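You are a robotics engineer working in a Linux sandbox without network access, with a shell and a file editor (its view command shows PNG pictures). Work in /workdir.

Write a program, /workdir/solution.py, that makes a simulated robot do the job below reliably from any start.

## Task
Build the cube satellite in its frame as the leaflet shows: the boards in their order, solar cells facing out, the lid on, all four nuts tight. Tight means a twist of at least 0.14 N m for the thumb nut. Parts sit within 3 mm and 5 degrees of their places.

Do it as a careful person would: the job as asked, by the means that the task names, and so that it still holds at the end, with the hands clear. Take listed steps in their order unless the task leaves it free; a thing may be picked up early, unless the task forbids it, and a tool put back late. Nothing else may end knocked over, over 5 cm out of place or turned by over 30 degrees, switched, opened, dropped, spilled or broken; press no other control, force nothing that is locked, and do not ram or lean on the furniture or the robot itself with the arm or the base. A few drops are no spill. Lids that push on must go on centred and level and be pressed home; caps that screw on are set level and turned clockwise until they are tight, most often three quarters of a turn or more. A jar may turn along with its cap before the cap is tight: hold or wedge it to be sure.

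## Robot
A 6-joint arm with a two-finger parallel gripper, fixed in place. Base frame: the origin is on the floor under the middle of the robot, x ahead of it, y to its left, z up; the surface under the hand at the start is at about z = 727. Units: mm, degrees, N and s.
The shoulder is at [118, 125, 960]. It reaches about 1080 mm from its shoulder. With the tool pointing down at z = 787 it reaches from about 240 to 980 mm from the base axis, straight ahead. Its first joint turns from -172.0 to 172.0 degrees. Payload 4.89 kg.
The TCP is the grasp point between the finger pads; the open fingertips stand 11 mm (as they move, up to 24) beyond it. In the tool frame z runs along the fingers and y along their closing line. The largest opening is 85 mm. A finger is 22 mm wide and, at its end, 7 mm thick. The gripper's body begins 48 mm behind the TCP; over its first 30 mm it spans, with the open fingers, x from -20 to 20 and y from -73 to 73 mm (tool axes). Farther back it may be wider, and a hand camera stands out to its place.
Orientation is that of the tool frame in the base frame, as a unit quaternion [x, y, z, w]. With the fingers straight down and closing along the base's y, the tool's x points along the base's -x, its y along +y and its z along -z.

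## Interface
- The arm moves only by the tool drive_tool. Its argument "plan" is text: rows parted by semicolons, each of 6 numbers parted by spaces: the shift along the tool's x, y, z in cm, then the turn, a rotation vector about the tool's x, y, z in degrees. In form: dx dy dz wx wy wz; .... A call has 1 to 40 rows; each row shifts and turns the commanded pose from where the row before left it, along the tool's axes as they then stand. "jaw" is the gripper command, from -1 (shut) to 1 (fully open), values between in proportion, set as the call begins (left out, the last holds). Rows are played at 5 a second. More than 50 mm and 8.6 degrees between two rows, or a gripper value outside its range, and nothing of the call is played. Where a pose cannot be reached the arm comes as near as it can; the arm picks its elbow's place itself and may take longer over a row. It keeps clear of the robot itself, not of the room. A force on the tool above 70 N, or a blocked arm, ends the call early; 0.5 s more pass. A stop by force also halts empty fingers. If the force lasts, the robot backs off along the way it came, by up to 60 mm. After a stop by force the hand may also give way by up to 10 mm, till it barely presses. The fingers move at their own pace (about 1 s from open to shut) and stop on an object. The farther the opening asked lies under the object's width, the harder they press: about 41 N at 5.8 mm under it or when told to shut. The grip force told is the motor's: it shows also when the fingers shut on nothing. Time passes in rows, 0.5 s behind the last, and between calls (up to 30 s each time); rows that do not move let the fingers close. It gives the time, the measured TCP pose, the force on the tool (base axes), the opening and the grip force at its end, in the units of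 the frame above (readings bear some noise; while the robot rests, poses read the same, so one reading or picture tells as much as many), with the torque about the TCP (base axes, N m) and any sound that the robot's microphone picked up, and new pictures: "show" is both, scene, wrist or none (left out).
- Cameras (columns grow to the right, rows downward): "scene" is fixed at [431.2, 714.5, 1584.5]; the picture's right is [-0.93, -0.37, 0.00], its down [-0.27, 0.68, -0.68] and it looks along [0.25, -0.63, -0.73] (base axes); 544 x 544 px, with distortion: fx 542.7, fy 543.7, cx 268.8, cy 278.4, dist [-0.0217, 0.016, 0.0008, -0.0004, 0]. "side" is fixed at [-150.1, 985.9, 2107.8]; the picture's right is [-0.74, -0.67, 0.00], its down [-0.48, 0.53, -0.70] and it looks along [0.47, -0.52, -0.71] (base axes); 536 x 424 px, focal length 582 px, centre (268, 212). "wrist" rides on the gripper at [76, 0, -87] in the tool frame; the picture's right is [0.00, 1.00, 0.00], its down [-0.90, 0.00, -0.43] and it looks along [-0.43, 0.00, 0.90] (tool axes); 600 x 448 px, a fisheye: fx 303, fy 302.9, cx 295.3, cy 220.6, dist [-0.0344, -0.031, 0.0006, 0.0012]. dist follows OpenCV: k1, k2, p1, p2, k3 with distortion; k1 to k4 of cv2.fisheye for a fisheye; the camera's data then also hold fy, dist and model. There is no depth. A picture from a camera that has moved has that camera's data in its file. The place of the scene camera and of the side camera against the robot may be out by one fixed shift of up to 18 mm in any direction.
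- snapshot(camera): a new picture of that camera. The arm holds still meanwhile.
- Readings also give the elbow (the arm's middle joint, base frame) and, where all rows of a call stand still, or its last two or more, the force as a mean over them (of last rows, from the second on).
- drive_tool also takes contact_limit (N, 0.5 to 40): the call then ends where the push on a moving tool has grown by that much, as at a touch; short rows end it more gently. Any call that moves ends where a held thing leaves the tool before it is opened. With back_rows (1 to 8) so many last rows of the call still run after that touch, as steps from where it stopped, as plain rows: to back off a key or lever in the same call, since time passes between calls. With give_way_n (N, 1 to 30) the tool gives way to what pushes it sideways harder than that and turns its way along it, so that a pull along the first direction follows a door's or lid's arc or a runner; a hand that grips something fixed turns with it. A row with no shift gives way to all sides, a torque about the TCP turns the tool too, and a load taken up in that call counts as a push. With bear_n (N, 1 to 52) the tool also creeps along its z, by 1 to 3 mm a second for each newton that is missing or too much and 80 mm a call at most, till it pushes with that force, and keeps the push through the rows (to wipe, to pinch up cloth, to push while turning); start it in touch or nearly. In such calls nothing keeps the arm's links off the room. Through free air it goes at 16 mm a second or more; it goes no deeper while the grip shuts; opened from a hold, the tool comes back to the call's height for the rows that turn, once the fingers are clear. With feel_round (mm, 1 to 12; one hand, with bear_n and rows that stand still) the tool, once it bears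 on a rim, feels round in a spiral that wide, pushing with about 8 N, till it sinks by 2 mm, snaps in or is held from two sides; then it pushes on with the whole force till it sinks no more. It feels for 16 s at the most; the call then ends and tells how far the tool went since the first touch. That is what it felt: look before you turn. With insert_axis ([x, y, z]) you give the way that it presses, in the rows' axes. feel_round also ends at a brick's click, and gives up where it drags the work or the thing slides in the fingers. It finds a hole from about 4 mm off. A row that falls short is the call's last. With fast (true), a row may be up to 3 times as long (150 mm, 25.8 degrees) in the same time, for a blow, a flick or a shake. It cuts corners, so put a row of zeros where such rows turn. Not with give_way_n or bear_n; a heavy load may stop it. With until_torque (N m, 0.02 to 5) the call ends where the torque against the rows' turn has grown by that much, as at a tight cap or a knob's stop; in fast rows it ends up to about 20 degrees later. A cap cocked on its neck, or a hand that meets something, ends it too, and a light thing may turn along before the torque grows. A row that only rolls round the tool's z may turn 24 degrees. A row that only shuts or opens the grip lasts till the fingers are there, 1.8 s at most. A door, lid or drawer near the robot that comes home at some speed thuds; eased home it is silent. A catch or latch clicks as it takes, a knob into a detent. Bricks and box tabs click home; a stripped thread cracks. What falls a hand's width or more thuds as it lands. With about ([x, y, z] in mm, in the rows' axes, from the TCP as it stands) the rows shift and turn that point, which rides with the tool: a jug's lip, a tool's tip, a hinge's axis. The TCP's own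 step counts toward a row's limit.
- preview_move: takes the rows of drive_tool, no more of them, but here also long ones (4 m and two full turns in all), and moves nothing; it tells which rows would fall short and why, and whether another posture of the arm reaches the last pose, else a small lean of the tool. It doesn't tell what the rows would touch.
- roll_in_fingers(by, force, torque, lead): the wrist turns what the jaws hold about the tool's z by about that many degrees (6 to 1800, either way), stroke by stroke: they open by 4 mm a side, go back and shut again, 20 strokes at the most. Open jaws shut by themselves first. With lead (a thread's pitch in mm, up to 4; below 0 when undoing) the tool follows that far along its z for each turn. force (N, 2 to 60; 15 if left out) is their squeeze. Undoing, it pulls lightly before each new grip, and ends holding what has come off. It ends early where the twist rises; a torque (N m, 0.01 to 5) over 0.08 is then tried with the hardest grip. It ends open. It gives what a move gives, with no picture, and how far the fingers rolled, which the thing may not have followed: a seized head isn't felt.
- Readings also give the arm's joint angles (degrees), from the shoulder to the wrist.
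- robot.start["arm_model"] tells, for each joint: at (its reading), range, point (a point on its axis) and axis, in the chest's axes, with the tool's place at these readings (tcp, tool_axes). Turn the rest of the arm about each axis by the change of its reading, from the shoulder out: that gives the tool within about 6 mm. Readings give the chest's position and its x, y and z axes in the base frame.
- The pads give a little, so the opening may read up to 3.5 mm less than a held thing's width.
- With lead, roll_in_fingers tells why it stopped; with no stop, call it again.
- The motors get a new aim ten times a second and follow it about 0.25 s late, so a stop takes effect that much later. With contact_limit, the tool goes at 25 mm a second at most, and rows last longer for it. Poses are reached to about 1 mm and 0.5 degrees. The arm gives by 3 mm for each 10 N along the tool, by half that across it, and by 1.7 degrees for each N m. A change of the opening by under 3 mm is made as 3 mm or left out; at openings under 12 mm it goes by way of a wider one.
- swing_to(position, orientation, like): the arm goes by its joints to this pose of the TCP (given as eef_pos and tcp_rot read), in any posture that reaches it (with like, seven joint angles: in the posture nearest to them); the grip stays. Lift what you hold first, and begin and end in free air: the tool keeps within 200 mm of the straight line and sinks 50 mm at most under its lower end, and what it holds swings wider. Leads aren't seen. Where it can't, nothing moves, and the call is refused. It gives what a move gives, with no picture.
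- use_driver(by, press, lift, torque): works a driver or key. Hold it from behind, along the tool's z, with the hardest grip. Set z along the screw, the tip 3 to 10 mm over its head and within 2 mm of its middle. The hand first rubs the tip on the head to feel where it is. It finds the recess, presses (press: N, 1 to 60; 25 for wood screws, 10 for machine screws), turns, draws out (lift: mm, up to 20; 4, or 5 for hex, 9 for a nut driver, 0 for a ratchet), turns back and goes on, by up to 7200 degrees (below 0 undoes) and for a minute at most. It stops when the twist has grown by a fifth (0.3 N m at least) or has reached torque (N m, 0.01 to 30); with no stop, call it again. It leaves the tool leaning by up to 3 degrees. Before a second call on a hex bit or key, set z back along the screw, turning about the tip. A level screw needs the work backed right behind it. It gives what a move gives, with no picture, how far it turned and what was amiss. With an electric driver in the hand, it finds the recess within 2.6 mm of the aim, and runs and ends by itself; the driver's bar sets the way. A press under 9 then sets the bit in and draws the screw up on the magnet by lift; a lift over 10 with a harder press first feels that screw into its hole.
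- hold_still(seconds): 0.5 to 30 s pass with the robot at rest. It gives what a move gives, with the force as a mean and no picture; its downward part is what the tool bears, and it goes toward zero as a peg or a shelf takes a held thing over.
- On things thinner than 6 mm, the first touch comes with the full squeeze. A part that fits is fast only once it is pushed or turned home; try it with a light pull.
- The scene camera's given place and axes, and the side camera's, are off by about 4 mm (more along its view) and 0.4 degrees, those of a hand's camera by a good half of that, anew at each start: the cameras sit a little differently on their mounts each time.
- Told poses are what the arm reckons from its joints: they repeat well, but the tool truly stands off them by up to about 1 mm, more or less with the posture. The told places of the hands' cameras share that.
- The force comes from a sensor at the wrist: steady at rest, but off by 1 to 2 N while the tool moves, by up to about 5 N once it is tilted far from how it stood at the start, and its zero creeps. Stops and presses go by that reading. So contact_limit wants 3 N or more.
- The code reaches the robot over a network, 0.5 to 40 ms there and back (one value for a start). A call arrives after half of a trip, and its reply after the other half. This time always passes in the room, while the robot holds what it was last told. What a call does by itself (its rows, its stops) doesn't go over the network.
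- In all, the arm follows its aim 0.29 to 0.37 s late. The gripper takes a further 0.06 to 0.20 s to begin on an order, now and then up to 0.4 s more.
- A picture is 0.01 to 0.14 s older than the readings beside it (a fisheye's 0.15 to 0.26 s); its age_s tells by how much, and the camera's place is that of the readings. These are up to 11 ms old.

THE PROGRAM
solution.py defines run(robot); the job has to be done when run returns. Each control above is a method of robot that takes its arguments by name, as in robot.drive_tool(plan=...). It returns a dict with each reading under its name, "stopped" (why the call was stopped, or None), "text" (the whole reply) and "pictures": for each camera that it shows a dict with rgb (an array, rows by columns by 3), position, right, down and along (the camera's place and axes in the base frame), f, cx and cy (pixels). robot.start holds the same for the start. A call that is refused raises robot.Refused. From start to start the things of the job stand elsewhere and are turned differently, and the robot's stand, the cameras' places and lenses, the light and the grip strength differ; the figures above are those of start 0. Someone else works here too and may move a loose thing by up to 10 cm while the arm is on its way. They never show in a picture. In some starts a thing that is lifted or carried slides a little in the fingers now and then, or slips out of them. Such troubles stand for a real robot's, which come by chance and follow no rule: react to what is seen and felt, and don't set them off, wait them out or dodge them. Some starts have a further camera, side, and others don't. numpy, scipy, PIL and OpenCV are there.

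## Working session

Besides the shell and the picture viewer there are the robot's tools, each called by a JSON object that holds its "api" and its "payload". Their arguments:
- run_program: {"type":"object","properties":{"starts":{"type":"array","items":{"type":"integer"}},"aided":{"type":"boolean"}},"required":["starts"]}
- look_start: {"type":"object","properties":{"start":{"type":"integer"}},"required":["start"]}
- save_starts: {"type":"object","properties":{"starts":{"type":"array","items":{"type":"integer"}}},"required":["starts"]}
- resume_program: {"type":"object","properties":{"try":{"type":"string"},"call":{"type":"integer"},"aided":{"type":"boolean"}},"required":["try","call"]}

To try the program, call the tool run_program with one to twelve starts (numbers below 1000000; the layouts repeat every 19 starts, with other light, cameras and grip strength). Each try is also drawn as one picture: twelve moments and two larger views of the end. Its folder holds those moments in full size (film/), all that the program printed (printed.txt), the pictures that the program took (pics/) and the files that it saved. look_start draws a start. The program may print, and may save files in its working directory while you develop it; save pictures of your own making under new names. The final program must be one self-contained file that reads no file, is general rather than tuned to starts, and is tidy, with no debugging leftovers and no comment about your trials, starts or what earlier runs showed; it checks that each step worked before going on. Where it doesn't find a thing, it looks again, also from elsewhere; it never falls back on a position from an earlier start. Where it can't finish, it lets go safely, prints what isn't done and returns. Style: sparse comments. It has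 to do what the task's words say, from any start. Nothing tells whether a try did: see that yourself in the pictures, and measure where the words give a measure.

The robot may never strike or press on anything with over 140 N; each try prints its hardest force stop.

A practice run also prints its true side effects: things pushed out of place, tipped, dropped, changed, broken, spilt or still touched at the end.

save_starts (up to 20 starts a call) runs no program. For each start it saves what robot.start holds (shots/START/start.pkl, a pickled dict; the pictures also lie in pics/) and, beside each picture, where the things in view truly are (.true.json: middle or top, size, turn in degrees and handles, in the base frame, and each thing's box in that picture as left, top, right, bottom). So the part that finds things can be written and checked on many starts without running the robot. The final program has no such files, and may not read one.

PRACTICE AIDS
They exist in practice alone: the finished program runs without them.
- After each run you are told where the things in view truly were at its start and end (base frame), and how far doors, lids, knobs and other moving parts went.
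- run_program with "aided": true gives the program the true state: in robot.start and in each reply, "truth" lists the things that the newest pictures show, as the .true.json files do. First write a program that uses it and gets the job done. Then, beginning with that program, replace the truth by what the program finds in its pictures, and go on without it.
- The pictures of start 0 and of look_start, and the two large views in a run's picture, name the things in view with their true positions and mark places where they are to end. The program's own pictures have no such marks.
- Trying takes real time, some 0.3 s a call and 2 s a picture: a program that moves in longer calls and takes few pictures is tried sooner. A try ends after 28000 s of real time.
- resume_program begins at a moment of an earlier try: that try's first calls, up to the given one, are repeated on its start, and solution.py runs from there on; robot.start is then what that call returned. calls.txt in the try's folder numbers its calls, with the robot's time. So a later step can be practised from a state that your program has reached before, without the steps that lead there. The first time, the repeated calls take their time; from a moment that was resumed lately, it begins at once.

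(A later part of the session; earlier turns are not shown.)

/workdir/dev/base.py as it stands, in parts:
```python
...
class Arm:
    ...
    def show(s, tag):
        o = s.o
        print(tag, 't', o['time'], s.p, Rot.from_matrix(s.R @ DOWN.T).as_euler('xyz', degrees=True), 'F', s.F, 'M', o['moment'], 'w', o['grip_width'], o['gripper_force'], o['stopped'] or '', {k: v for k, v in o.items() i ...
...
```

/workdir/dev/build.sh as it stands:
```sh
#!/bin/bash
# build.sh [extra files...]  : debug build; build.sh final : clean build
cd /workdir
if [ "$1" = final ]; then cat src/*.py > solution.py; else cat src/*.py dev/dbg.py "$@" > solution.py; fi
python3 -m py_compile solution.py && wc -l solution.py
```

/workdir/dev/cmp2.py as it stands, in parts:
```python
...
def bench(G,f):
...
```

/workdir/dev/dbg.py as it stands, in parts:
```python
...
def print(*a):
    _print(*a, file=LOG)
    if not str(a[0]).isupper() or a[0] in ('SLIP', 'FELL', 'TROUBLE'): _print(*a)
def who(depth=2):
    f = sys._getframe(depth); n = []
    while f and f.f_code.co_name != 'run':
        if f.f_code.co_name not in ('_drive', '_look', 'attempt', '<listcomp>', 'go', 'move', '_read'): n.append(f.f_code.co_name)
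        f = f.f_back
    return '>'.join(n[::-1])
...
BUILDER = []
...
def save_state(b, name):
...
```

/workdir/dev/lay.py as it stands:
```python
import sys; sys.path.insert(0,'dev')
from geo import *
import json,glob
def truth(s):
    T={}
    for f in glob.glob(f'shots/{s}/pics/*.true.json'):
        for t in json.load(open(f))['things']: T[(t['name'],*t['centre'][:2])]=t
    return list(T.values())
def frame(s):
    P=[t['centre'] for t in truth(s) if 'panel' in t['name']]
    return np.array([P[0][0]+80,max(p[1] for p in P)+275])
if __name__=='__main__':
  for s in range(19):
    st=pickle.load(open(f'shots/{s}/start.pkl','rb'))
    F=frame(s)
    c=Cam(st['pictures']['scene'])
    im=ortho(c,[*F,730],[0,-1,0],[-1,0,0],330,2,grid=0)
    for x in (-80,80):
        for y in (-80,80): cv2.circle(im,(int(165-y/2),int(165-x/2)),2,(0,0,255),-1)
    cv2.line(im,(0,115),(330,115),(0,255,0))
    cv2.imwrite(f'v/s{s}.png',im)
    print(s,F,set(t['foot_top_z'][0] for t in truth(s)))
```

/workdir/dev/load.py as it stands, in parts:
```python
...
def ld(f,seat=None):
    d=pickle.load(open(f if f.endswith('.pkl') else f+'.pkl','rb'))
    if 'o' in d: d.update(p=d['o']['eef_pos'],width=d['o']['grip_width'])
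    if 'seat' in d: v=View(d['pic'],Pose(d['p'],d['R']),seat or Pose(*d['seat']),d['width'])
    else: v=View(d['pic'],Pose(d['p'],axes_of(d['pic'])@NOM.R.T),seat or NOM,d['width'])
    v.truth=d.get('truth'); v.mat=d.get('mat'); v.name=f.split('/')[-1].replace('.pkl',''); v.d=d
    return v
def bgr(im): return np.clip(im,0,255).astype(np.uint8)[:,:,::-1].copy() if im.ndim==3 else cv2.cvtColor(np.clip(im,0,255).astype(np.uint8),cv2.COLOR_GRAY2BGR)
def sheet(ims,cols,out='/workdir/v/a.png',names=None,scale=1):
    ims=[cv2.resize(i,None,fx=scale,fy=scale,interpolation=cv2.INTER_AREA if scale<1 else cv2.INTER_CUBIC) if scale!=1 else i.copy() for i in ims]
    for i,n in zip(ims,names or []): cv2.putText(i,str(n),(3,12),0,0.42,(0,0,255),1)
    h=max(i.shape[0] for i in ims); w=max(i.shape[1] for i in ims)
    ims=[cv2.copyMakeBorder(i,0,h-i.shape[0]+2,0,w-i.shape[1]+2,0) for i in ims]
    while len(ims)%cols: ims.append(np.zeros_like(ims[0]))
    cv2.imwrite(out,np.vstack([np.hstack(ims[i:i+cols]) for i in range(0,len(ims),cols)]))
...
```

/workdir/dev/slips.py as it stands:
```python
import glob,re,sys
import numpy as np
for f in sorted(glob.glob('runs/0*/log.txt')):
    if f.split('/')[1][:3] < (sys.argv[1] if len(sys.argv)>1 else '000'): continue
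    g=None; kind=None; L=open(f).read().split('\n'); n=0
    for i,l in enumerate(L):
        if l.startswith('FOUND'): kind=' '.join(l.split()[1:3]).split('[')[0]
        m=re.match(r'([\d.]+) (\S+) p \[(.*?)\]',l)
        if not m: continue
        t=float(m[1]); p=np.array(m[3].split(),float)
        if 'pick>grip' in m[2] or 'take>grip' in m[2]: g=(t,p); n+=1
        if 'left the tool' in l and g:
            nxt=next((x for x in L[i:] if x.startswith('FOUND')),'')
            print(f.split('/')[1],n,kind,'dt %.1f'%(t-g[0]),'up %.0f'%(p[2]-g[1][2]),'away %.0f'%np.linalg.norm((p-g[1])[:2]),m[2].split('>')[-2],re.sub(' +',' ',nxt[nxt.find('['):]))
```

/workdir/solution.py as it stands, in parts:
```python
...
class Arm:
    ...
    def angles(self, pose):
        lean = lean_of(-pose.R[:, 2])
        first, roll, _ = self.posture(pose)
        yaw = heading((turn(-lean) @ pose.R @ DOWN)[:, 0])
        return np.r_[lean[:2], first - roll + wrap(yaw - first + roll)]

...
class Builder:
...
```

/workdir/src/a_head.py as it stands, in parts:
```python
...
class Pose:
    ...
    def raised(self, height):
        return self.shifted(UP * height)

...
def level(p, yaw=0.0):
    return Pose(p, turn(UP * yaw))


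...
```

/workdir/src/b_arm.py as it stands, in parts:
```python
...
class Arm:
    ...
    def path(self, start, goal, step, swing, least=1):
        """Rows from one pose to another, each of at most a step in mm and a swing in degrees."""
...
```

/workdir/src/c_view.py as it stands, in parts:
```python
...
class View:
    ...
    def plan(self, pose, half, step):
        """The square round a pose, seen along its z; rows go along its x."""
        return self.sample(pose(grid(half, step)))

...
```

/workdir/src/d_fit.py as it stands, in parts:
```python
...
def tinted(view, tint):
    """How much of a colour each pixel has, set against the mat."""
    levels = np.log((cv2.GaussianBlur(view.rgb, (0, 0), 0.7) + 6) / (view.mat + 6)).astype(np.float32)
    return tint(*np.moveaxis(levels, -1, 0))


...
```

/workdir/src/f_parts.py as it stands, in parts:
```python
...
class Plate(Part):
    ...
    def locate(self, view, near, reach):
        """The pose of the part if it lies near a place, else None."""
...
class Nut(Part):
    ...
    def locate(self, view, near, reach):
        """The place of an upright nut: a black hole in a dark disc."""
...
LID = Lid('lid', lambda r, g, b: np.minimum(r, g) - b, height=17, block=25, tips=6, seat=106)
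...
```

{"api": "run_program", "payload": {"starts": [31,32,33,34,35,36,37,38,39,40,41,42]}}

```text
start 31: the program ran to its end; ended at 1023 s after 565 calls; force stops 0; side effects: none; picture: runs/040_start31/film.png
truly, at the start (base frame, mm): battery board middle [534.0, 205.0, 749.0], turned -135.0 degrees; computer board middle [636.0, 405.0, 747.0], turned -95.0 degrees; radio board middle [773.0, 128.0, 746.0], turned -169.0 degrees; solar panel middle [685.0, -305.0, 776.0], turned 180.0 degrees; solar panel middle [685.0, -351.0, 776.0], turned 180.0 degrees; solar panel middle [685.0, -399.0, 776.0], turned 180.0 degrees; solar panel middle [685.0, -445.0, 776.0], turned 180.0 degrees; antenna lid middle [579.0, -179.0, 735.0], turned 102.0 degrees; thumb nut middle [688.0, 204.0, 738.0], turned 90.0 degrees; thumb nut middle [657.0, 153.0, 738.0], turned 149.0 degrees; thumb nut middle [603.0, -43.0, 738.0], turned -25.0 degrees; thumb nut middle [852.0, -185.0, 738.0], turned 165.0 degrees; secondary mirror spider middle [678.0, 575.0, 741.0], turned -90.0 degrees
truly, at the end (base frame, mm): battery board middle [766.0, -30.0, 765.0], turned -90.0 degrees; computer board middle [766.0, -30.0, 787.0], turned -90.0 degrees; radio board middle [765.0, -30.0, 810.0], turned -90.0 degrees; solar panel middle [811.0, -30.0, 787.0], turned 90.0 degrees; solar panel middle [766.0, 16.0, 787.0], turned -180.0 degrees; solar panel middle [765.0, -77.0, 787.0], turned 0.0 degrees; solar panel middle [719.0, -31.0, 787.0], turned -90.0 degrees; antenna lid middle [765.0, -31.0, 841.0], turned -90.0 degrees; thumb nut middle [735.0, -54.0, 848.0], turned 73.0 degrees; thumb nut middle [795.0, -60.0, 848.0], turned 126.0 degrees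; thumb nut middle [795.0, 0.0, 848.0], turned -30.0 degrees; thumb nut middle [735.0, -6.0, 848.0], turned 147.0 degrees; leaflet middle [991.0, 95.0, 860.0], turned -79.0 degrees
Trouble: the thumb nut is no longer where it was.
The satellite is built.

start 32: the program ran to its end; ended at 978 s after 556 calls; force stops 0; side effects: none; picture: runs/040_start32/film.png
truly, at the start (base frame, mm): battery board middle [664.0, 95.0, 749.0], turned -92.0 degrees; computer board middle [663.0, 377.0, 747.0], turned -166.0 degrees; radio board middle [943.0, 336.0, 746.0], turned -65.0 degrees; solar panel middle [735.0, -255.0, 776.0], turned -180.0 degrees; solar panel middle [735.0, -301.0, 776.0], turned -180.0 degrees; solar panel middle [735.0, -349.0, 776.0], turned 180.0 degrees; solar panel middle [735.0, -395.0, 776.0], turned -180.0 degrees; antenna lid middle [609.0, -29.0, 735.0], turned 94.0 degrees; thumb nut middle [545.0, 91.0, 738.0], turned 22.0 degrees; thumb nut middle [746.0, -178.0, 738.0], turned 99.0 degrees; thumb nut middle [728.0, -137.0, 738.0], turned 133.0 degrees; thumb nut middle [720.0, 221.0, 738.0], turned -28.0 degrees
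truly, at the end (base frame, mm): battery board middle [815.0, 20.0, 765.0], turned -90.0 degrees; computer board middle [815.0, 21.0, 787.0], turned -90.0 degrees; radio board middle [815.0, 20.0, 810.0], turned -90.0 degrees; solar panel middle [861.0, 20.0, 787.0], turned 90.0 degrees; solar panel middle [816.0, 67.0, 787.0], turned -180.0 degrees; solar panel middle [815.0, -26.0, 787.0], turned 0.0 degrees; solar panel middle [768.0, 20.0, 787.0], turned -90.0 degrees; antenna lid middle [815.0, 19.0, 841.0], turned -90.0 degrees; thumb nut middle [845.0, -10.0, 848.0], turned -4.0 degrees; thumb nut middle [845.0, 50.0, 848.0], turned 106.0 degrees; thumb nut middle [785.0, -4.0, 848.0], turned 140.0 degrees; thumb nut middle [785.0, 44.0, 848.0], turned -51.0 degrees; leaflet middle [1019.0, -76.0, 860.0], turned -91.0 degrees
The satellite is built.

start 33: the program ran to its end; ended at 1161 s after 626 calls; force stops 0; side effects: none; picture: runs/040_start33/film.png
truly, at the start (base frame, mm): battery board middle [840.0, 159.0, 749.0], turned 103.0 degrees; computer board middle [703.0, 280.0, 747.0], turned -8.0 degrees; radio board middle [684.0, 63.0, 746.0], turned -14.0 degrees; solar panel middle [785.0, -305.0, 776.0], turned -180.0 degrees; solar panel middle [785.0, -351.0, 776.0], turned -180.0 degrees; solar panel middle [785.0, -399.0, 776.0], turned 180.0 degrees; solar panel middle [785.0, -445.0, 776.0], turned -180.0 degrees; antenna lid middle [834.0, -193.0, 735.0], turned 72.0 degrees; thumb nut middle [726.0, -189.0, 738.0], turned -12.0 degrees; thumb nut middle [623.0, -51.0, 738.0], turned 1.0 degrees; thumb nut middle [949.0, -378.0, 738.0], turned -47.0 degrees; thumb nut middle [670.0, -240.0, 738.0],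 turned 126.0 degrees
truly, at the end (base frame, mm): battery board middle [866.0, -30.0, 765.0], turned -90.0 degrees; computer board middle [866.0, -30.0, 787.0], turned -90.0 degrees; radio board middle [865.0, -30.0, 810.0], turned -90.0 degrees; solar panel middle [912.0, -30.0, 787.0], turned 90.0 degrees; solar panel middle [866.0, 17.0, 787.0], turned -180.0 degrees; solar panel middle [865.0, -76.0, 787.0], turned 0.0 degrees; solar panel middle [818.0, -30.0, 787.0], turned -90.0 degrees; antenna lid middle [866.0, -30.0, 841.0], turned -90.0 degrees; thumb nut middle [895.0, 0.0, 848.0], turned 0.0 degrees; thumb nut middle [835.0, -54.0, 848.0], turned -9.0 degrees; thumb nut middle [835.0, -6.0, 848.0], turned -63.0 degrees; thumb nut middle [895.0, -60.0, 848.0], turned 135.0 degrees; leaflet middle [1069.0, 40.0, 860.0], turned -85.0 degrees
Trouble: the thumb nut isn't gripped right.
Trouble: the thumb nut is no longer where it was.
The satellite is built.

start 34: the program ran to its end; ended at 2222 s after 1475 calls; force stops 0; side effects: none; picture: runs/040_start34/film.png
truly, at the start (base frame, mm): battery board middle [761.0, 397.0, 749.0], turned -1.0 degrees; computer board middle [824.0, 244.0, 747.0], turned -99.0 degrees; radio board middle [689.0, 80.0, 746.0], turned -33.0 degrees; solar panel middle [835.0, -205.0, 776.0], turned -180.0 degrees; solar panel middle [835.0, -251.0, 776.0], turned -180.0 degrees; solar panel middle [835.0, -299.0, 776.0], turned 180.0 degrees; solar panel middle [835.0, -345.0, 776.0], turned -180.0 degrees; antenna lid middle [733.0, -72.0, 735.0], turned 105.0 degrees; thumb nut middle [969.0, 208.0, 738.0], turned -121.0 degrees; thumb nut middle [883.0, -88.0, 738.0], turned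 76.0 degrees; thumb nut middle [740.0, 225.0, 738.0], turned 58.0 degrees; thumb nut middle [968.0, 282.0, 738.0], turned -98.0 degrees
truly, at the end (base frame, mm): battery board middle [916.0, 70.0, 765.0], turned -90.0 degrees; computer board middle [915.0, 70.0, 787.0], turned -90.0 degrees; radio board middle [915.0, 70.0, 810.0], turned -90.0 degrees; solar panel middle [962.0, 69.0, 787.0], turned 90.0 degrees; solar panel middle [915.0, 116.0, 787.0], turned 180.0 degrees; solar panel middle [915.0, 24.0, 787.0], turned 0.0 degrees; solar panel middle [869.0, 70.0, 787.0], turned -90.0 degrees; antenna lid middle [706.0, -90.0, 735.0], turned 120.0 degrees; thumb nut middle [969.0, 208.0, 738.0], turned -121.0 degrees; thumb nut middle [883.0, -88.0, 738.0], turned 76.0 degrees; thumb nut middle [740.0, 225.0, 738.0], turned 58.0 degrees; thumb nut middle [968.0, 282.0, 738.0], turned -98.0 degrees
Trouble: the lid is no longer where it was.
Trouble: the lid is no longer where it was.
Trouble: a part slipped out of the fingers.
Trouble: a part slipped out of the fingers.
Trouble: a part slipped out of the fingers.
Trouble: the lid can't be taken the right way round.
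Trouble: a part slipped out of the fingers.
Trouble: the lid can't be taken the right way round.
Trouble: a part slipped out of the fingers.
Trouble: a part slipped out of the fingers.
Stopped: a step went wrong too often. Not done: lid, nut 1, nut 2, nut 3, nut 4.

start 35: the program ran to its end; ended at 1367 s after 776 calls; force stops 0; side effects: none; picture: runs/040_start35/film.png
truly, at the start (base frame, mm): battery board middle [644.0, 354.0, 749.0], turned -84.0 degrees; computer board middle [744.0, 497.0, 747.0], turned 159.0 degrees; radio board middle [772.0, 255.0, 746.0], turned -124.0 degrees; solar panel middle [735.0, -205.0, 776.0], turned -180.0 degrees; solar panel middle [735.0, -251.0, 776.0], turned -180.0 degrees; solar panel middle [735.0, -299.0, 776.0], turned 180.0 degrees; solar panel middle [735.0, -345.0, 776.0], turned -180.0 degrees; antenna lid middle [616.0, 48.0, 735.0], turned 16.0 degrees; thumb nut middle [923.0, 399.0, 738.0], turned -122.0 degrees; thumb nut middle [790.0, 360.0, 738.0], turned -138.0 degrees; thumb nut middle [723.0, -48.0, 738.0], turned -54.0 degrees; thumb nut middle [651.0, 186.0, 738.0], turned 61.0 degrees
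truly, at the end (base frame, mm): battery board middle [815.0, 69.0, 765.0], turned -90.0 degrees; computer board middle [816.0, 70.0, 787.0], turned -90.0 degrees; radio board middle [815.0, 71.0, 810.0], turned -90.0 degrees; solar panel middle [862.0, 70.0, 787.0], turned 90.0 degrees; solar panel middle [816.0, 116.0, 787.0], turned -180.0 degrees; solar panel middle [815.0, 23.0, 787.0], turned 0.0 degrees; solar panel middle [769.0, 70.0, 787.0], turned -90.0 degrees; antenna lid middle [814.0, 70.0, 841.0], turned -90.0 degrees; thumb nut middle [845.0, 40.0, 848.0], turned 160.0 degrees; thumb nut middle [785.0, 94.0, 848.0], turned -175.0 degrees; thumb nut middle [785.0, 46.0, 848.0], turned -56.0 degrees; thumb nut middle [845.0, 100.0, 848.0], turned 43.0 degrees; leaflet middle [1016.0, 141.0, 860.0], turned -98.0 degrees
Trouble: the computer board is no longer where it was.
Trouble: a part slipped out of the fingers.
The satellite is built.

start 36: the program ran to its end; ended at 1003 s after 556 calls; force stops 0; side effects: none; picture: runs/040_start36/film.png
truly, at the start (base frame, mm): battery board middle [904.0, 166.0, 749.0], turned -85.0 degrees; computer board middle [960.0, 315.0, 747.0], turned 139.0 degrees; radio board middle [706.0, 117.0, 746.0], turned 102.0 degrees; solar panel middle [835.0, -305.0, 776.0], turned -180.0 degrees; solar panel middle [835.0, -351.0, 776.0], turned -180.0 degrees; solar panel middle [835.0, -399.0, 776.0], turned 180.0 degrees; solar panel middle [835.0, -445.0, 776.0], turned -180.0 degrees; antenna lid middle [747.0, -172.0, 735.0], turned -94.0 degrees; thumb nut middle [745.0, 289.0, 738.0], turned 21.0 degrees; thumb nut middle [738.0, -275.0, 738.0], turned -51.0 degrees;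 thumb nut middle [756.0, -410.0, 738.0], turned 109.0 degrees; thumb nut middle [782.0, 44.0, 738.0], turned 120.0 degrees
truly, at the end (base frame, mm): battery board middle [915.0, -29.0, 765.0], turned -90.0 degrees; computer board middle [915.0, -30.0, 787.0], turned -90.0 degrees; radio board middle [915.0, -30.0, 810.0], turned -90.0 degrees; solar panel middle [962.0, -30.0, 787.0], turned 90.0 degrees; solar panel middle [915.0, 16.0, 787.0], turned -180.0 degrees; solar panel middle [915.0, -77.0, 787.0], turned 0.0 degrees; solar panel middle [868.0, -30.0, 787.0], turned -90.0 degrees; antenna lid middle [915.0, -30.0, 841.0], turned -90.0 degrees; thumb nut middle [945.0, -60.0, 848.0], turned -18.0 degrees; thumb nut middle [885.0, -54.0, 848.0], turned -44.0 degrees; thumb nut middle [885.0, -6.0, 848.0], turned 101.0 degrees; thumb nut middle [945.0, 0.0, 848.0], turned 99.0 degrees; leaflet middle [1116.0, 4.0, 860.0], turned -81.0 degrees
The satellite is built.

start 37: the program ran to its end; ended at 987 s after 564 calls; force stops 0; side effects: none; picture: runs/040_start37/film.png
truly, at the start (base frame, mm): battery board middle [717.0, 319.0, 749.0], turned -139.0 degrees; computer board middle [844.0, 466.0, 747.0], turned 159.0 degrees; radio board middle [702.0, 189.0, 746.0], turned 140.0 degrees; solar panel middle [835.0, -255.0, 776.0], turned -180.0 degrees; solar panel middle [835.0, -301.0, 776.0], turned -180.0 degrees; solar panel middle [835.0, -349.0, 776.0], turned 180.0 degrees; solar panel middle [835.0, -395.0, 776.0], turned -180.0 degrees; antenna lid middle [819.0, -138.0, 735.0], turned -145.0 degrees; thumb nut middle [889.0, 128.0, 738.0], turned 11.0 degrees; thumb nut middle [794.0, 202.0, 738.0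], turned 160.0 degrees; thumb nut middle [674.0, -199.0, 738.0], turned 144.0 degrees; thumb nut middle [795.0, 138.0, 738.0], turned -116.0 degrees
truly, at the end (base frame, mm): battery board middle [916.0, 20.0, 765.0], turned -90.0 degrees; computer board middle [916.0, 20.0, 787.0], turned -90.0 degrees; radio board middle [915.0, 20.0, 810.0], turned -90.0 degrees; solar panel middle [962.0, 20.0, 787.0], turned 90.0 degrees; solar panel middle [915.0, 67.0, 787.0], turned 180.0 degrees; solar panel middle [916.0, -27.0, 787.0], turned 0.0 degrees; solar panel middle [868.0, 19.0, 787.0], turned -90.0 degrees; antenna lid middle [915.0, 21.0, 841.0], turned -90.0 degrees; thumb nut middle [885.0, 44.0, 848.0], turned -69.0 degrees; thumb nut middle [945.0, -10.0, 848.0], turned 139.0 degrees; thumb nut middle [945.0, 50.0, 848.0], turned 157.0 degrees; thumb nut middle [885.0, -4.0, 848.0], turned -132.0 degrees; leaflet middle [1142.0, 42.0, 860.0], turned -94.0 degrees
The satellite is built.

start 38: the program ran to its end; ended at 974 s after 559 calls; force stops 0; side effects: none; picture: runs/040_start38/film.png
truly, at the start (base frame, mm): battery board middle [793.0, 205.0, 749.0], turned 92.0 degrees; computer board middle [755.0, 469.0, 747.0], turned -34.0 degrees; radio board middle [597.0, 307.0, 746.0], turned -148.0 degrees; solar panel middle [735.0, -205.0, 776.0], turned 180.0 degrees; solar panel middle [735.0, -251.0, 776.0], turned 180.0 degrees; solar panel middle [735.0, -299.0, 776.0], turned 180.0 degrees; solar panel middle [735.0, -345.0, 776.0], turned 180.0 degrees; antenna lid middle [610.0, -39.0, 735.0], turned -124.0 degrees; thumb nut middle [739.0, 304.0, 738.0], turned 60.0 degrees; thumb nut middle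 [630.0, 96.0, 738.0], turned 106.0 degrees; thumb nut middle [636.0, 210.0, 738.0], turned -179.0 degrees; thumb nut middle [784.0, -90.0, 738.0], turned -90.0 degrees
truly, at the end (base frame, mm): battery board middle [815.0, 69.0, 765.0], turned -90.0 degrees; computer board middle [815.0, 69.0, 787.0], turned -90.0 degrees; radio board middle [815.0, 70.0, 810.0], turned -90.0 degrees; solar panel middle [862.0, 70.0, 787.0], turned 90.0 degrees; solar panel middle [815.0, 116.0, 787.0], turned 180.0 degrees; solar panel middle [816.0, 24.0, 787.0], turned 0.0 degrees; solar panel middle [769.0, 69.0, 787.0], turned -90.0 degrees; antenna lid middle [814.0, 69.0, 841.0], turned -90.0 degrees; thumb nut middle [785.0, 94.0, 848.0], turned 19.0 degrees; thumb nut middle [845.0, 100.0, 848.0], turned 81.0 degrees; thumb nut middle [785.0, 46.0, 848.0], turned 158.0 degrees; thumb nut middle [845.0, 40.0, 848.0], turned -100.0 degrees; leaflet middle [1008.0, 77.0, 860.0], turned -87.0 degrees
The satellite is built.

start 39: the program ran to its end; ended at 1024 s after 571 calls; force stops 0; side effects: none; picture: runs/040_start39/film.png
truly, at the start (base frame, mm): battery board middle [852.0, 286.0, 749.0], turned -40.0 degrees; computer board middle [828.0, 99.0, 747.0], turned 102.0 degrees; radio board middle [649.0, -81.0, 746.0], turned 1.0 degrees; solar panel middle [785.0, -305.0, 776.0], turned 180.0 degrees; solar panel middle [785.0, -351.0, 776.0], turned 180.0 degrees; solar panel middle [785.0, -399.0, 776.0], turned 180.0 degrees; solar panel middle [785.0, -445.0, 776.0], turned 180.0 degrees; antenna lid middle [815.0, -195.0, 735.0], turned -119.0 degrees; thumb nut middle [640.0, 131.0, 738.0], turned -72.0 degrees;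 thumb nut middle [914.0, 127.0, 738.0], turned 21.0 degrees; thumb nut middle [671.0, 195.0, 738.0], turned -134.0 degrees; thumb nut middle [733.0, -73.0, 738.0], turned 47.0 degrees
truly, at the end (base frame, mm): battery board middle [865.0, -30.0, 765.0], turned -90.0 degrees; computer board middle [866.0, -30.0, 787.0], turned -90.0 degrees; radio board middle [865.0, -31.0, 810.0], turned -90.0 degrees; solar panel middle [912.0, -30.0, 787.0], turned 90.0 degrees; solar panel middle [866.0, 16.0, 787.0], turned 180.0 degrees; solar panel middle [865.0, -77.0, 787.0], turned 0.0 degrees; solar panel middle [818.0, -31.0, 787.0], turned -90.0 degrees; antenna lid middle [865.0, -31.0, 841.0], turned -90.0 degrees; thumb nut middle [895.0, -60.0, 848.0], turned -92.0 degrees; thumb nut middle [835.0, -6.0, 848.0], turned 0.0 degrees; thumb nut middle [895.0, 0.0, 848.0], turned -152.0 degrees; thumb nut middle [835.0, -54.0, 848.0], turned 45.0 degrees; leaflet middle [1076.0, 5.0, 860.0], turned -84.0 degrees
Trouble: the lid isn't gripped right.
The satellite is built.

start 40: the program ran to its end; ended at 1337 s after 759 calls; force stops 0; side effects: none; picture: runs/040_start40/film.png
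truly, at the start (base frame, mm): battery board middle [744.0, 362.0, 749.0], turned -143.0 degrees; computer board middle [601.0, 146.0, 747.0], turned -12.0 degrees; radio board middle [835.0, 84.0, 746.0], turned -87.0 degrees; solar panel middle [735.0, -305.0, 776.0], turned -180.0 degrees; solar panel middle [735.0, -351.0, 776.0], turned -180.0 degrees; solar panel middle [735.0, -399.0, 776.0], turned 180.0 degrees; solar panel middle [735.0, -445.0, 776.0], turned -180.0 degrees; antenna lid middle [827.0, -211.0, 735.0], turned 149.0 degrees; thumb nut middle [619.0, -13.0, 738.0], turned 73.0 degrees; thumb nut middle [692.0, 182.0, 738.0], turned -134.0 degrees; thumb nut middle [747.0, 193.0, 738.0], turned 135.0 degrees; thumb nut middle [570.0, -135.0, 738.0], turned 166.0 degrees
truly, at the end (base frame, mm): battery board middle [816.0, -30.0, 765.0], turned -90.0 degrees; computer board middle [815.0, -30.0, 787.0], turned -90.0 degrees; radio board middle [815.0, -30.0, 810.0], turned -90.0 degrees; solar panel middle [861.0, -30.0, 787.0], turned -90.0 degrees; solar panel middle [815.0, 16.0, 787.0], turned -180.0 degrees; solar panel middle [815.0, -77.0, 787.0], turned 0.0 degrees; solar panel middle [769.0, -31.0, 787.0], turned -90.0 degrees; antenna lid middle [815.0, -30.0, 841.0], turned -90.0 degrees; thumb nut middle [845.0, 0.0, 848.0], turned 71.0 degrees; thumb nut middle [845.0, -60.0, 848.0], turned 149.0 degrees; thumb nut middle [785.0, -6.0, 848.0], turned 114.0 degrees; thumb nut middle [785.0, -54.0, 848.0], turned 177.0 degrees; leaflet middle [1042.0, 32.0, 860.0], turned -93.0 degrees
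Trouble: the battery board isn't gripped right.
Trouble: a part slipped out of the fingers.
Trouble: the solar panel jams.
Trouble: a part slipped out of the fingers.
The satellite is built.

start 41: the program ran to its end; ended at 1205 s after 681 calls; force stops 0; side effects: none; picture: runs/040_start41/film.png
truly, at the start (base frame, mm): battery board middle [973.0, 321.0, 749.0], turned -38.0 degrees; computer board middle [843.0, 372.0, 747.0], turned 96.0 degrees; radio board middle [615.0, 247.0, 746.0], turned 130.0 degrees; solar panel middle [785.0, -205.0, 776.0], turned -180.0 degrees; solar panel middle [785.0, -251.0, 776.0], turned -180.0 degrees; solar panel middle [785.0, -299.0, 776.0], turned 180.0 degrees; solar panel middle [785.0, -345.0, 776.0], turned -180.0 degrees; antenna lid middle [664.0, -57.0, 735.0], turned -7.0 degrees; thumb nut middle [713.0, 293.0, 738.0], turned 143.0 degrees; thumb nut middle [894.0, 210.0, 738.0], turned -119.0 degrees; thumb nut middle [706.0, 164.0, 738.0], turned 147.0 degrees; thumb nut middle [787.0, 190.0, 738.0], turned 145.0 degrees
truly, at the end (base frame, mm): battery board middle [865.0, 71.0, 765.0], turned -90.0 degrees; computer board middle [866.0, 70.0, 787.0], turned -90.0 degrees; radio board middle [866.0, 70.0, 810.0], turned -90.0 degrees; solar panel middle [911.0, 70.0, 787.0], turned 90.0 degrees; solar panel middle [865.0, 117.0, 787.0], turned 180.0 degrees; solar panel middle [865.0, 24.0, 787.0], turned 0.0 degrees; solar panel middle [819.0, 70.0, 787.0], turned -90.0 degrees; antenna lid middle [865.0, 70.0, 841.0], turned -90.0 degrees; thumb nut middle [895.0, 100.0, 848.0], turned 112.0 degrees; thumb nut middle [835.0, 94.0, 848.0], turned -32.0 degrees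; thumb nut middle [835.0, 46.0, 848.0], turned 124.0 degrees; thumb nut middle [895.0, 40.0, 848.0], turned 120.0 degrees; leaflet middle [1075.0, -43.0, 860.0], turned -93.0 degrees
Trouble: a part slipped out of the fingers.
Trouble: a part slipped out of the fingers.
Trouble: the radio board isn't gripped right.
Trouble: a part slipped out of the fingers.
The satellite is built.

start 42: the program ran to its end; ended at 1631 s after 880 calls; force stops 0; side effects: none; picture: runs/040_start42/film.png
truly, at the start (base frame, mm): battery board middle [838.0, 143.0, 749.0], turned -177.0 degrees; computer board middle [924.0, 312.0, 747.0], turned -19.0 degrees; radio board middle [759.0, 251.0, 746.0], turned -69.0 degrees; solar panel middle [735.0, -255.0, 776.0], turned 180.0 degrees; solar panel middle [735.0, -301.0, 776.0], turned 180.0 degrees; solar panel middle [735.0, -349.0, 776.0], turned 180.0 degrees; solar panel middle [735.0, -395.0, 776.0], turned 180.0 degrees; antenna lid middle [618.0, -99.0, 735.0], turned -150.0 degrees; thumb nut middle [687.0, 365.0, 738.0], turned -95.0 degrees; thumb nut middle [567.0, 59.0, 738.0], turned 138.0 degrees; thumb nut middle [590.0, 269.0, 738.0], turned 69.0 degrees; thumb nut middle [663.0, 93.0, 738.0], turned -6.0 degrees
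truly, at the end (base frame, mm): battery board middle [815.0, 20.0, 765.0], turned -90.0 degrees; computer board middle [815.0, 20.0, 787.0], turned -90.0 degrees; radio board middle [815.0, 20.0, 810.0], turned -90.0 degrees; solar panel middle [862.0, 20.0, 787.0], turned 90.0 degrees; solar panel middle [816.0, 66.0, 787.0], turned 180.0 degrees; solar panel middle [815.0, -27.0, 787.0], turned 0.0 degrees; solar panel middle [769.0, 20.0, 787.0], turned -90.0 degrees; antenna lid middle [815.0, 21.0, 841.0], turned -90.0 degrees; thumb nut middle [785.0, 44.0, 848.0], turned -135.0 degrees; thumb nut middle [785.0, -4.0, 848.0], turned 131.0 degrees; thumb nut middle [845.0, -10.0, 848.0], turned 28.0 degrees; thumb nut middle [845.0, 50.0, 848.0], turned -25.0 degrees; leaflet middle [1025.0, 14.0, 860.0], turned -88.0 degrees
Trouble: a part slipped out of the fingers.
Trouble: a part slipped out of the fingers.
Trouble: a part slipped out of the fingers.
Trouble: the lid isn't gripped right.
Trouble: a part slipped out of the fingers.
Trouble: a part slipped out of the fingers.
The satellite is built.
```

View /workdir/runs/040_start34/film.png

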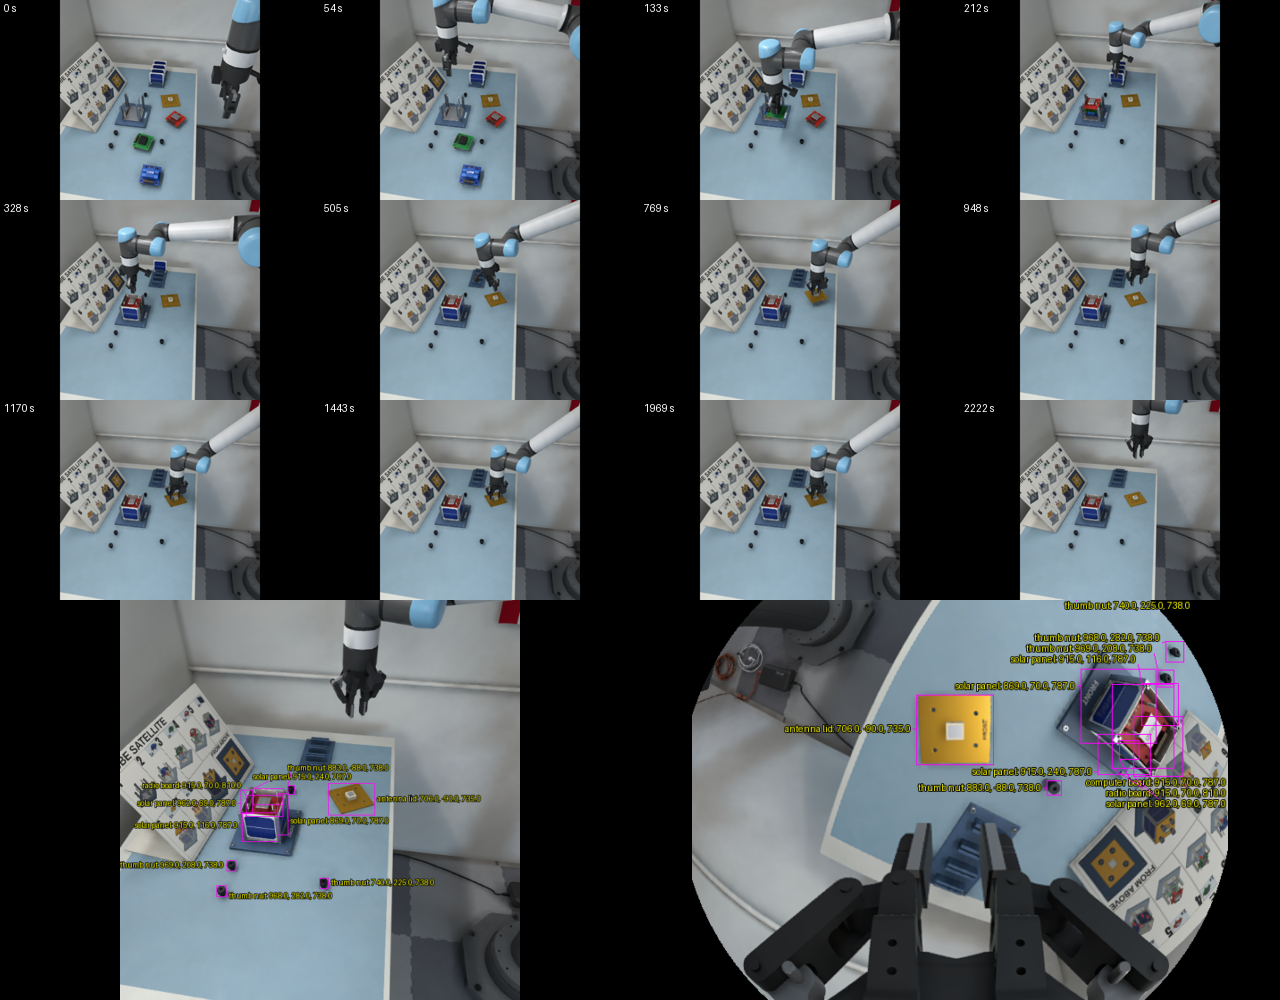

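```bash
cd /workdir; cat >> dev/dbg.py <<'E'
def spy(cls, name, show):
    f = getattr(cls, name)
    def g(self, *a, **k):
        r = f(self, *a, **k)
        show(self, r, *a)
        return r
    g.__code__ = g.__code__.replace(co_name='_drive')
    setattr(cls, name, g)
rel = lambda p: (p - BUILDER[0].bench.frame.p).round(1)
spy(Bench, 'find', lambda s, r, kind: print('FOUND', kind.name, rel((r @ kind.core).p), round((r @ kind.core).tilt), round(r.yaw), 'fallen' * (r in s.fallen)))
spy(Bench, 'make_out', lambda s, r, kind, *a: print('EXAMINE' if 'examine' in who() else 'STRAY', kind.name, round(r[0], 2), rel(r[1].p), round(r[1].tilt)))
spy(Builder, 'choose_grip', lambda s, r, kind, pose, *a: r and len(a) < 2 and print('GRIP', r[1].rest, r[1].width, r[1].hand.p.round(), round((pose @ r[0] @ r[1].hand).tilt)))
spy(Builder, 'choose_drag', lambda s, r, kind, pose, route, angles: print('DRAG', rel(route[[0, -1]]).round().tolist(), len(route), round(angles[-1]), round(r[1][0].yaw), r[0]))
spy(Builder, 'offset', lambda s, r, goal: print('OFFSET', who().split('>')[-1], r.p.round(1), round(r.yaw, 1)))
spy(Builder, 'engaged', lambda s, r, *a: print('PUSH', r))
spy(Bench, 'feel_edge', lambda s, r: print('EDGE', s.edge))
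_attempt = Builder.attempt
def attempt(self, step, *a):
    if self.bench.frame is not None and a:
        k = len(self.bench.fitted); save_state(self, f'state{k}.pkl'); print('STEP', k, self.arm.reply['time'])
    return _attempt(self, step, *a)
Builder.attempt = attempt
E
cp solution.py dev/final_040.py; dev/build.sh; ls runs/040_start34 runs/040_start34/pics | head -20; ls runs/040_start34/pics | wc -l
```

```text
1950 solution.py
runs/040_start34:
calls.txt
film
film.png
pics
printed.txt
solution.py

runs/040_start34/pics:
000_scene.json
000_scene.png
000_side.json
000_side.png
000_wrist.json
000_wrist.png
002_wrist.json
002_wrist.png
005_wrist.json
005_wrist.png
007_wrist.json
446
```

{"api": "run_program", "payload": {"starts": [34,41,42,40]}}

```text
start 34: the program ran to its end; ended at 2454 s after 1637 calls; force stops 0; side effects: none; picture: runs/041_start34/film.png
truly, at the start (base frame, mm): battery board middle [761.0, 397.0, 749.0], turned -1.0 degrees; computer board middle [824.0, 244.0, 747.0], turned -99.0 degrees; radio board middle [689.0, 80.0, 746.0], turned -33.0 degrees; solar panel middle [835.0, -205.0, 776.0], turned -180.0 degrees; solar panel middle [835.0, -251.0, 776.0], turned -180.0 degrees; solar panel middle [835.0, -299.0, 776.0], turned 180.0 degrees; solar panel middle [835.0, -345.0, 776.0], turned -180.0 degrees; antenna lid middle [733.0, -72.0, 735.0], turned 105.0 degrees; thumb nut middle [969.0, 208.0, 738.0], turned -121.0 degrees; thumb nut middle [883.0, -88.0, 738.0], turned 76.0 degrees; thumb nut middle [740.0, 225.0, 738.0], turned 58.0 degrees; thumb nut middle [968.0, 282.0, 738.0], turned -98.0 degrees
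truly, at the end (base frame, mm): battery board middle [915.0, 70.0, 765.0], turned -90.0 degrees; computer board middle [915.0, 70.0, 787.0], turned -90.0 degrees; radio board middle [915.0, 70.0, 810.0], turned -90.0 degrees; solar panel middle [961.0, 70.0, 787.0], turned 90.0 degrees; solar panel middle [914.0, 116.0, 787.0], turned -180.0 degrees; solar panel middle [915.0, 23.0, 787.0], turned 0.0 degrees; solar panel middle [868.0, 70.0, 787.0], turned -90.0 degrees; antenna lid middle [747.0, -70.0, 735.0], turned 120.0 degrees; thumb nut middle [969.0, 208.0, 738.0], turned -121.0 degrees; thumb nut middle [883.0, -88.0, 738.0], turned 76.0 degrees; thumb nut middle [740.0, 225.0, 738.0], turned 58.0 degrees; thumb nut middle [968.0, 282.0, 738.0], turned -98.0 degrees
Trouble: the lid is no longer where it was.
Trouble: the lid is no longer where it was.
Trouble: a part slipped out of the fingers.
Trouble: the lid can't be taken the right way round.
Trouble: a part slipped out of the fingers.
Trouble: a part slipped out of the fingers.
Trouble: the lid can't be taken the right way round.
Trouble: the lid can't be taken the right way round.
Trouble: a part slipped out of the fingers.
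Trouble: a part slipped out of the fingers.
Stopped: a step went wrong too often. Not done: lid, nut 1, nut 2, nut 3, nut 4.

start 41: the program ran to its end; ended at 1471 s after 842 calls; force stops 0; side effects: none; picture: runs/041_start41/film.png
truly, at the start (base frame, mm): battery board middle [973.0, 321.0, 749.0], turned -38.0 degrees; computer board middle [843.0, 372.0, 747.0], turned 96.0 degrees; radio board middle [615.0, 247.0, 746.0], turned 130.0 degrees; solar panel middle [785.0, -205.0, 776.0], turned -180.0 degrees; solar panel middle [785.0, -251.0, 776.0], turned -180.0 degrees; solar panel middle [785.0, -299.0, 776.0], turned 180.0 degrees; solar panel middle [785.0, -345.0, 776.0], turned -180.0 degrees; antenna lid middle [664.0, -57.0, 735.0], turned -7.0 degrees; thumb nut middle [713.0, 293.0, 738.0], turned 143.0 degrees; thumb nut middle [894.0, 210.0, 738.0], turned -119.0 degrees; thumb nut middle [706.0, 164.0, 738.0], turned 147.0 degrees; thumb nut middle [787.0, 190.0, 738.0], turned 145.0 degrees
truly, at the end (base frame, mm): battery board middle [866.0, 70.0, 765.0], turned -90.0 degrees; computer board middle [866.0, 70.0, 787.0], turned -90.0 degrees; radio board middle [866.0, 70.0, 810.0], turned -90.0 degrees; solar panel middle [912.0, 70.0, 787.0], turned -90.0 degrees; solar panel middle [865.0, 116.0, 787.0], turned -180.0 degrees; solar panel middle [866.0, 24.0, 787.0], turned 0.0 degrees; solar panel middle [819.0, 70.0, 787.0], turned -90.0 degrees; antenna lid middle [866.0, 70.0, 841.0], turned -90.0 degrees; thumb nut middle [895.0, 100.0, 848.0], turned 108.0 degrees; thumb nut middle [835.0, 94.0, 848.0], turned -142.0 degrees; thumb nut middle [835.0, 46.0, 848.0], turned 125.0 degrees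; thumb nut middle [895.0, 40.0, 848.0], turned 121.0 degrees; leaflet middle [1075.0, -43.0, 860.0], turned -93.0 degrees
Trouble: a part slipped out of the fingers.
Trouble: a part slipped out of the fingers.
The satellite is built.

start 42: the program ran to its end; ended at 1181 s after 638 calls; force stops 0; side effects: none; picture: runs/041_start42/film.png
truly, at the start (base frame, mm): battery board middle [838.0, 143.0, 749.0], turned -177.0 degrees; computer board middle [924.0, 312.0, 747.0], turned -19.0 degrees; radio board middle [759.0, 251.0, 746.0], turned -69.0 degrees; solar panel middle [735.0, -255.0, 776.0], turned 180.0 degrees; solar panel middle [735.0, -301.0, 776.0], turned 180.0 degrees; solar panel middle [735.0, -349.0, 776.0], turned 180.0 degrees; solar panel middle [735.0, -395.0, 776.0], turned 180.0 degrees; antenna lid middle [618.0, -99.0, 735.0], turned -150.0 degrees; thumb nut middle [687.0, 365.0, 738.0], turned -95.0 degrees; thumb nut middle [567.0, 59.0, 738.0], turned 138.0 degrees; thumb nut middle [590.0, 269.0, 738.0], turned 69.0 degrees; thumb nut middle [663.0, 93.0, 738.0], turned -6.0 degrees
truly, at the end (base frame, mm): battery board middle [816.0, 20.0, 765.0], turned -90.0 degrees; computer board middle [816.0, 20.0, 787.0], turned -90.0 degrees; radio board middle [815.0, 19.0, 810.0], turned -90.0 degrees; solar panel middle [862.0, 20.0, 787.0], turned 90.0 degrees; solar panel middle [816.0, 67.0, 787.0], turned 180.0 degrees; solar panel middle [815.0, -27.0, 787.0], turned 0.0 degrees; solar panel middle [769.0, 20.0, 787.0], turned -90.0 degrees; antenna lid middle [815.0, 19.0, 841.0], turned -90.0 degrees; thumb nut middle [785.0, 44.0, 848.0], turned -135.0 degrees; thumb nut middle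 [785.0, -4.0, 848.0], turned 128.0 degrees; thumb nut middle [845.0, -10.0, 848.0], turned 29.0 degrees; thumb nut middle [845.0, 50.0, 848.0], turned -26.0 degrees; leaflet middle [1018.0, 14.0, 860.0], turned -90.0 degrees
Trouble: a part slipped out of the fingers.
Trouble: a part slipped out of the fingers.
Trouble: a part slipped out of the fingers.
The satellite is built.

start 40: the program ran to its end; ended at 1030 s after 574 calls; force stops 0; side effects: none; picture: runs/041_start40/film.png
truly, at the start (base frame, mm): battery board middle [744.0, 362.0, 749.0], turned -143.0 degrees; computer board middle [601.0, 146.0, 747.0], turned -12.0 degrees; radio board middle [835.0, 84.0, 746.0], turned -87.0 degrees; solar panel middle [735.0, -305.0, 776.0], turned -180.0 degrees; solar panel middle [735.0, -351.0, 776.0], turned -180.0 degrees; solar panel middle [735.0, -399.0, 776.0], turned 180.0 degrees; solar panel middle [735.0, -445.0, 776.0], turned -180.0 degrees; antenna lid middle [827.0, -211.0, 735.0], turned 149.0 degrees; thumb nut middle [619.0, -13.0, 738.0], turned 73.0 degrees; thumb nut middle [692.0, 182.0, 738.0], turned -134.0 degrees; thumb nut middle [747.0, 193.0, 738.0], turned 135.0 degrees; thumb nut middle [570.0, -135.0, 738.0], turned 166.0 degrees
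truly, at the end (base frame, mm): battery board middle [815.0, -30.0, 765.0], turned -90.0 degrees; computer board middle [815.0, -30.0, 787.0], turned -90.0 degrees; radio board middle [815.0, -30.0, 810.0], turned -90.0 degrees; solar panel middle [861.0, -30.0, 787.0], turned 90.0 degrees; solar panel middle [815.0, 17.0, 787.0], turned -180.0 degrees; solar panel middle [815.0, -76.0, 787.0], turned 0.0 degrees; solar panel middle [769.0, -30.0, 787.0], turned -90.0 degrees; antenna lid middle [815.0, -30.0, 841.0], turned -90.0 degrees; thumb nut middle [845.0, 0.0, 848.0], turned 71.0 degrees; thumb nut middle [845.0, -60.0, 848.0], turned -155.0 degrees; thumb nut middle [785.0, -6.0, 848.0], turned 114.0 degrees; thumb nut middle [785.0, -54.0, 848.0], turned 175.0 degrees; leaflet middle [1042.0, 32.0, 860.0], turned -93.0 degrees
Trouble: the thumb nut isn't gripped right.
The satellite is built.
```

```bash
cd /workdir; python3 dev/ev.py 041_start34 'FOUND lid|GRIP|Trouble|STEP 7' all | cut -c1-110 | sed -n 8,44p; grep -n "PIC" runs/041_start34/log.txt | sed -n 26,50p | awk '{print $3}' | tr '\n' ' '; python3 dev/slips.py 041
```

```text
STEP 7 378.0
FOUND lid [-181.8 -142.2    2. ] 0 -165 
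GRIP None 25 [ 0.  0. 30.] 180
Trouble: the lid is no longer where it was.
FOUND lid [-181.7 -142.1    2.2] 0 -165 fallen
GRIP 0 25 [ 0.  0. 30.] 180
FOUND lid [-169.8 -140.5    2. ] 0 -150 
GRIP None 25 [ 0.  0. 30.] 180
Trouble: the lid is no longer where it was.
FOUND lid [-170.1 -140.2    2. ] 0 -150 fallen
GRIP 0 25 [ 0.  0. 30.] 180
FOUND lid [-169.5 -140.3    2. ] 0 -150 
GRIP 0 25 [ 0.  0. 30.] 180
FOUND lid [-169.4 -139.8    2. ] 0 -150 
GRIP 0 25 [ 0.  0. 30.] 180
FOUND lid [-170.1 -139.8    2. ] 0 -150 
GRIP 0 25 [ 0.  0. 30.] 180
FOUND lid [-169.5 -140.8    2. ] 0 -150 
GRIP 0 25 [ 0.  0. 30.] 180
FOUND lid [-169.9 -140.1    2. ] 0 -150 
GRIP 0 25 [ 0.  0. 30.] 180
FOUND lid [-169.9 -139.8    2. ] 0 -150 
GRIP 0 25 [ 0.  0. 30.] 180
FOUND lid [-170.  -139.5    2. ] 0 -150 
GRIP 0 25 [ 0.  0. 30.] 180
FOUND lid [-170.1 -139.4    2. ] 0 -150 
GRIP 0 25 [ 0.  0. 30.] 180
Trouble: a part slipped out of the fingers.
FOUND lid [-171.9 -139.6    2.1] 0 -148 fallen
GRIP 0 25 [ 0.  0. 30.] 180
FOUND lid [-169.6 -140.5    2. ] 0 -150 
GRIP 0 25 [ 0.  0. 30.] 180
FOUND lid [-169.8 -139.4    2. ] 0 -150 
GRIP 0 25 [ 0.  0. 30.] 180
FOUND lid [-170.1 -140.4    2. ] 0 -150 
GRIP 0 25 [ 0.  0. 30.] 180
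FOUND lid [-169.6 -139.4    2. ] 0 -150 
026_enter 027_glance 028_glance 029_glance 030_glance 031_glance 032_pick 033_search_round 034_search_round 035_search_round 036_search_round 037_examine_round 038_examine_round 039_examine_round 040_examine_round 041_glance 042_pick 043_search_round 044_search_round 045_search_round 046_search_round 047_examine_round 048_examine_round 049_examine_round 050_examine_round 041_start34 17 lid  dt 1.4 up 33 away 0 rise [-171.9 -139.6 2.1] 0 -148 fallen
041_start34 37 lid  dt 1.5 up 32 away 0 rise [-169.8 -139.3 2.2] 0 -149 fallen
041_start34 43 lid  dt 1.3 up 33 away 0 rise [-169.6 -140.4 2.2] 0 -150 fallen
041_start34 83 lid  dt 1.4 up 33 away 1 rise [-171.6 -139. 2.2] 0 -149 fallen
041_start34 91 lid  dt 4.7 up 12 away 0 lower 
041_start41 5 solar panel dt 2.9 up 98 away 140 travel [-111.1 -129.8 4.9] 178 -24 fallen
041_start41 8 solar panel dt 4.0 up 130 away 267 travel [ -40.1 -101.3 10.8] 169 11 fallen
041_start42 2 computer board dt 6.9 up 50 away 365 travel [-230.3 348.6 23.2] 0 105 fallen
041_start42 4 radio board dt 3.1 up 123 away 127 travel [-36.8 136.4 23.2] 0 18 fallen
041_start42 10 lid  dt 3.1 up 123 away 91 travel [-139.8 -84.4 7.6] 6 -42 fallen
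```

```bash
cd /workdir; cat > dev/t16.py <<'E'
import sys; sys.path.insert(0,'/workdir/dev')
from load import *
import load
v=ld('runs/041_start34/032_pick'); v2=ld('runs/041_start34/031_glance')
fr=Pose(*v.d['frame']); near=level(fr.p+[-181.8,-142.2,0],-165)
for name in ('best_outline','refine','match_holes'):
    def mk(f,name):
        def g(*a,**k):
            r=f(*a,**k); print(name,[ (np.round(x,2) if not isinstance(x,Pose) else ((x.p-(fr.p if name!='match_holes' else 0)).round(1),round(x.yaw,1))) for x in r]); return r
        return g
    setattr(load,name,mk(getattr(load,name),name))
print(LID.locate(v,near,6))
sheet([bgr(v.rgb),bgr(v.plan(near.raised(4),75,0.335)),bgr(tinted(v,LID.tint)*200+50),bgr(v2.rgb)],2,scale=0.9)
E
python3 dev/t16.py
```

```text
best_outline [np.float32(1.0), (array([-181.8, -142.2,    0. ]), np.float64(-165.0))]
best_outline [np.float32(0.99), (array([-181.8, -142.2,    0. ]), np.float64(-165.0))]
refine [(array([-181.9, -142.2,   -0. ]), np.float64(-164.9)), np.float64(1.0), np.int64(0)]
match_holes [np.float32(2.27), (array([ 0. , -0.5,  0. ]), np.float64(0.0))]
match_holes [np.float32(1.1), (array([5. , 5.5, 0. ]), np.float64(0.0))]
match_holes [np.float32(1.15), (array([ 0. , -5.5,  0. ]), np.float64(0.0))]
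match_holes [np.float32(1.1), (array([-5.5,  0.5,  0. ]), np.float64(0.0))]
None
```

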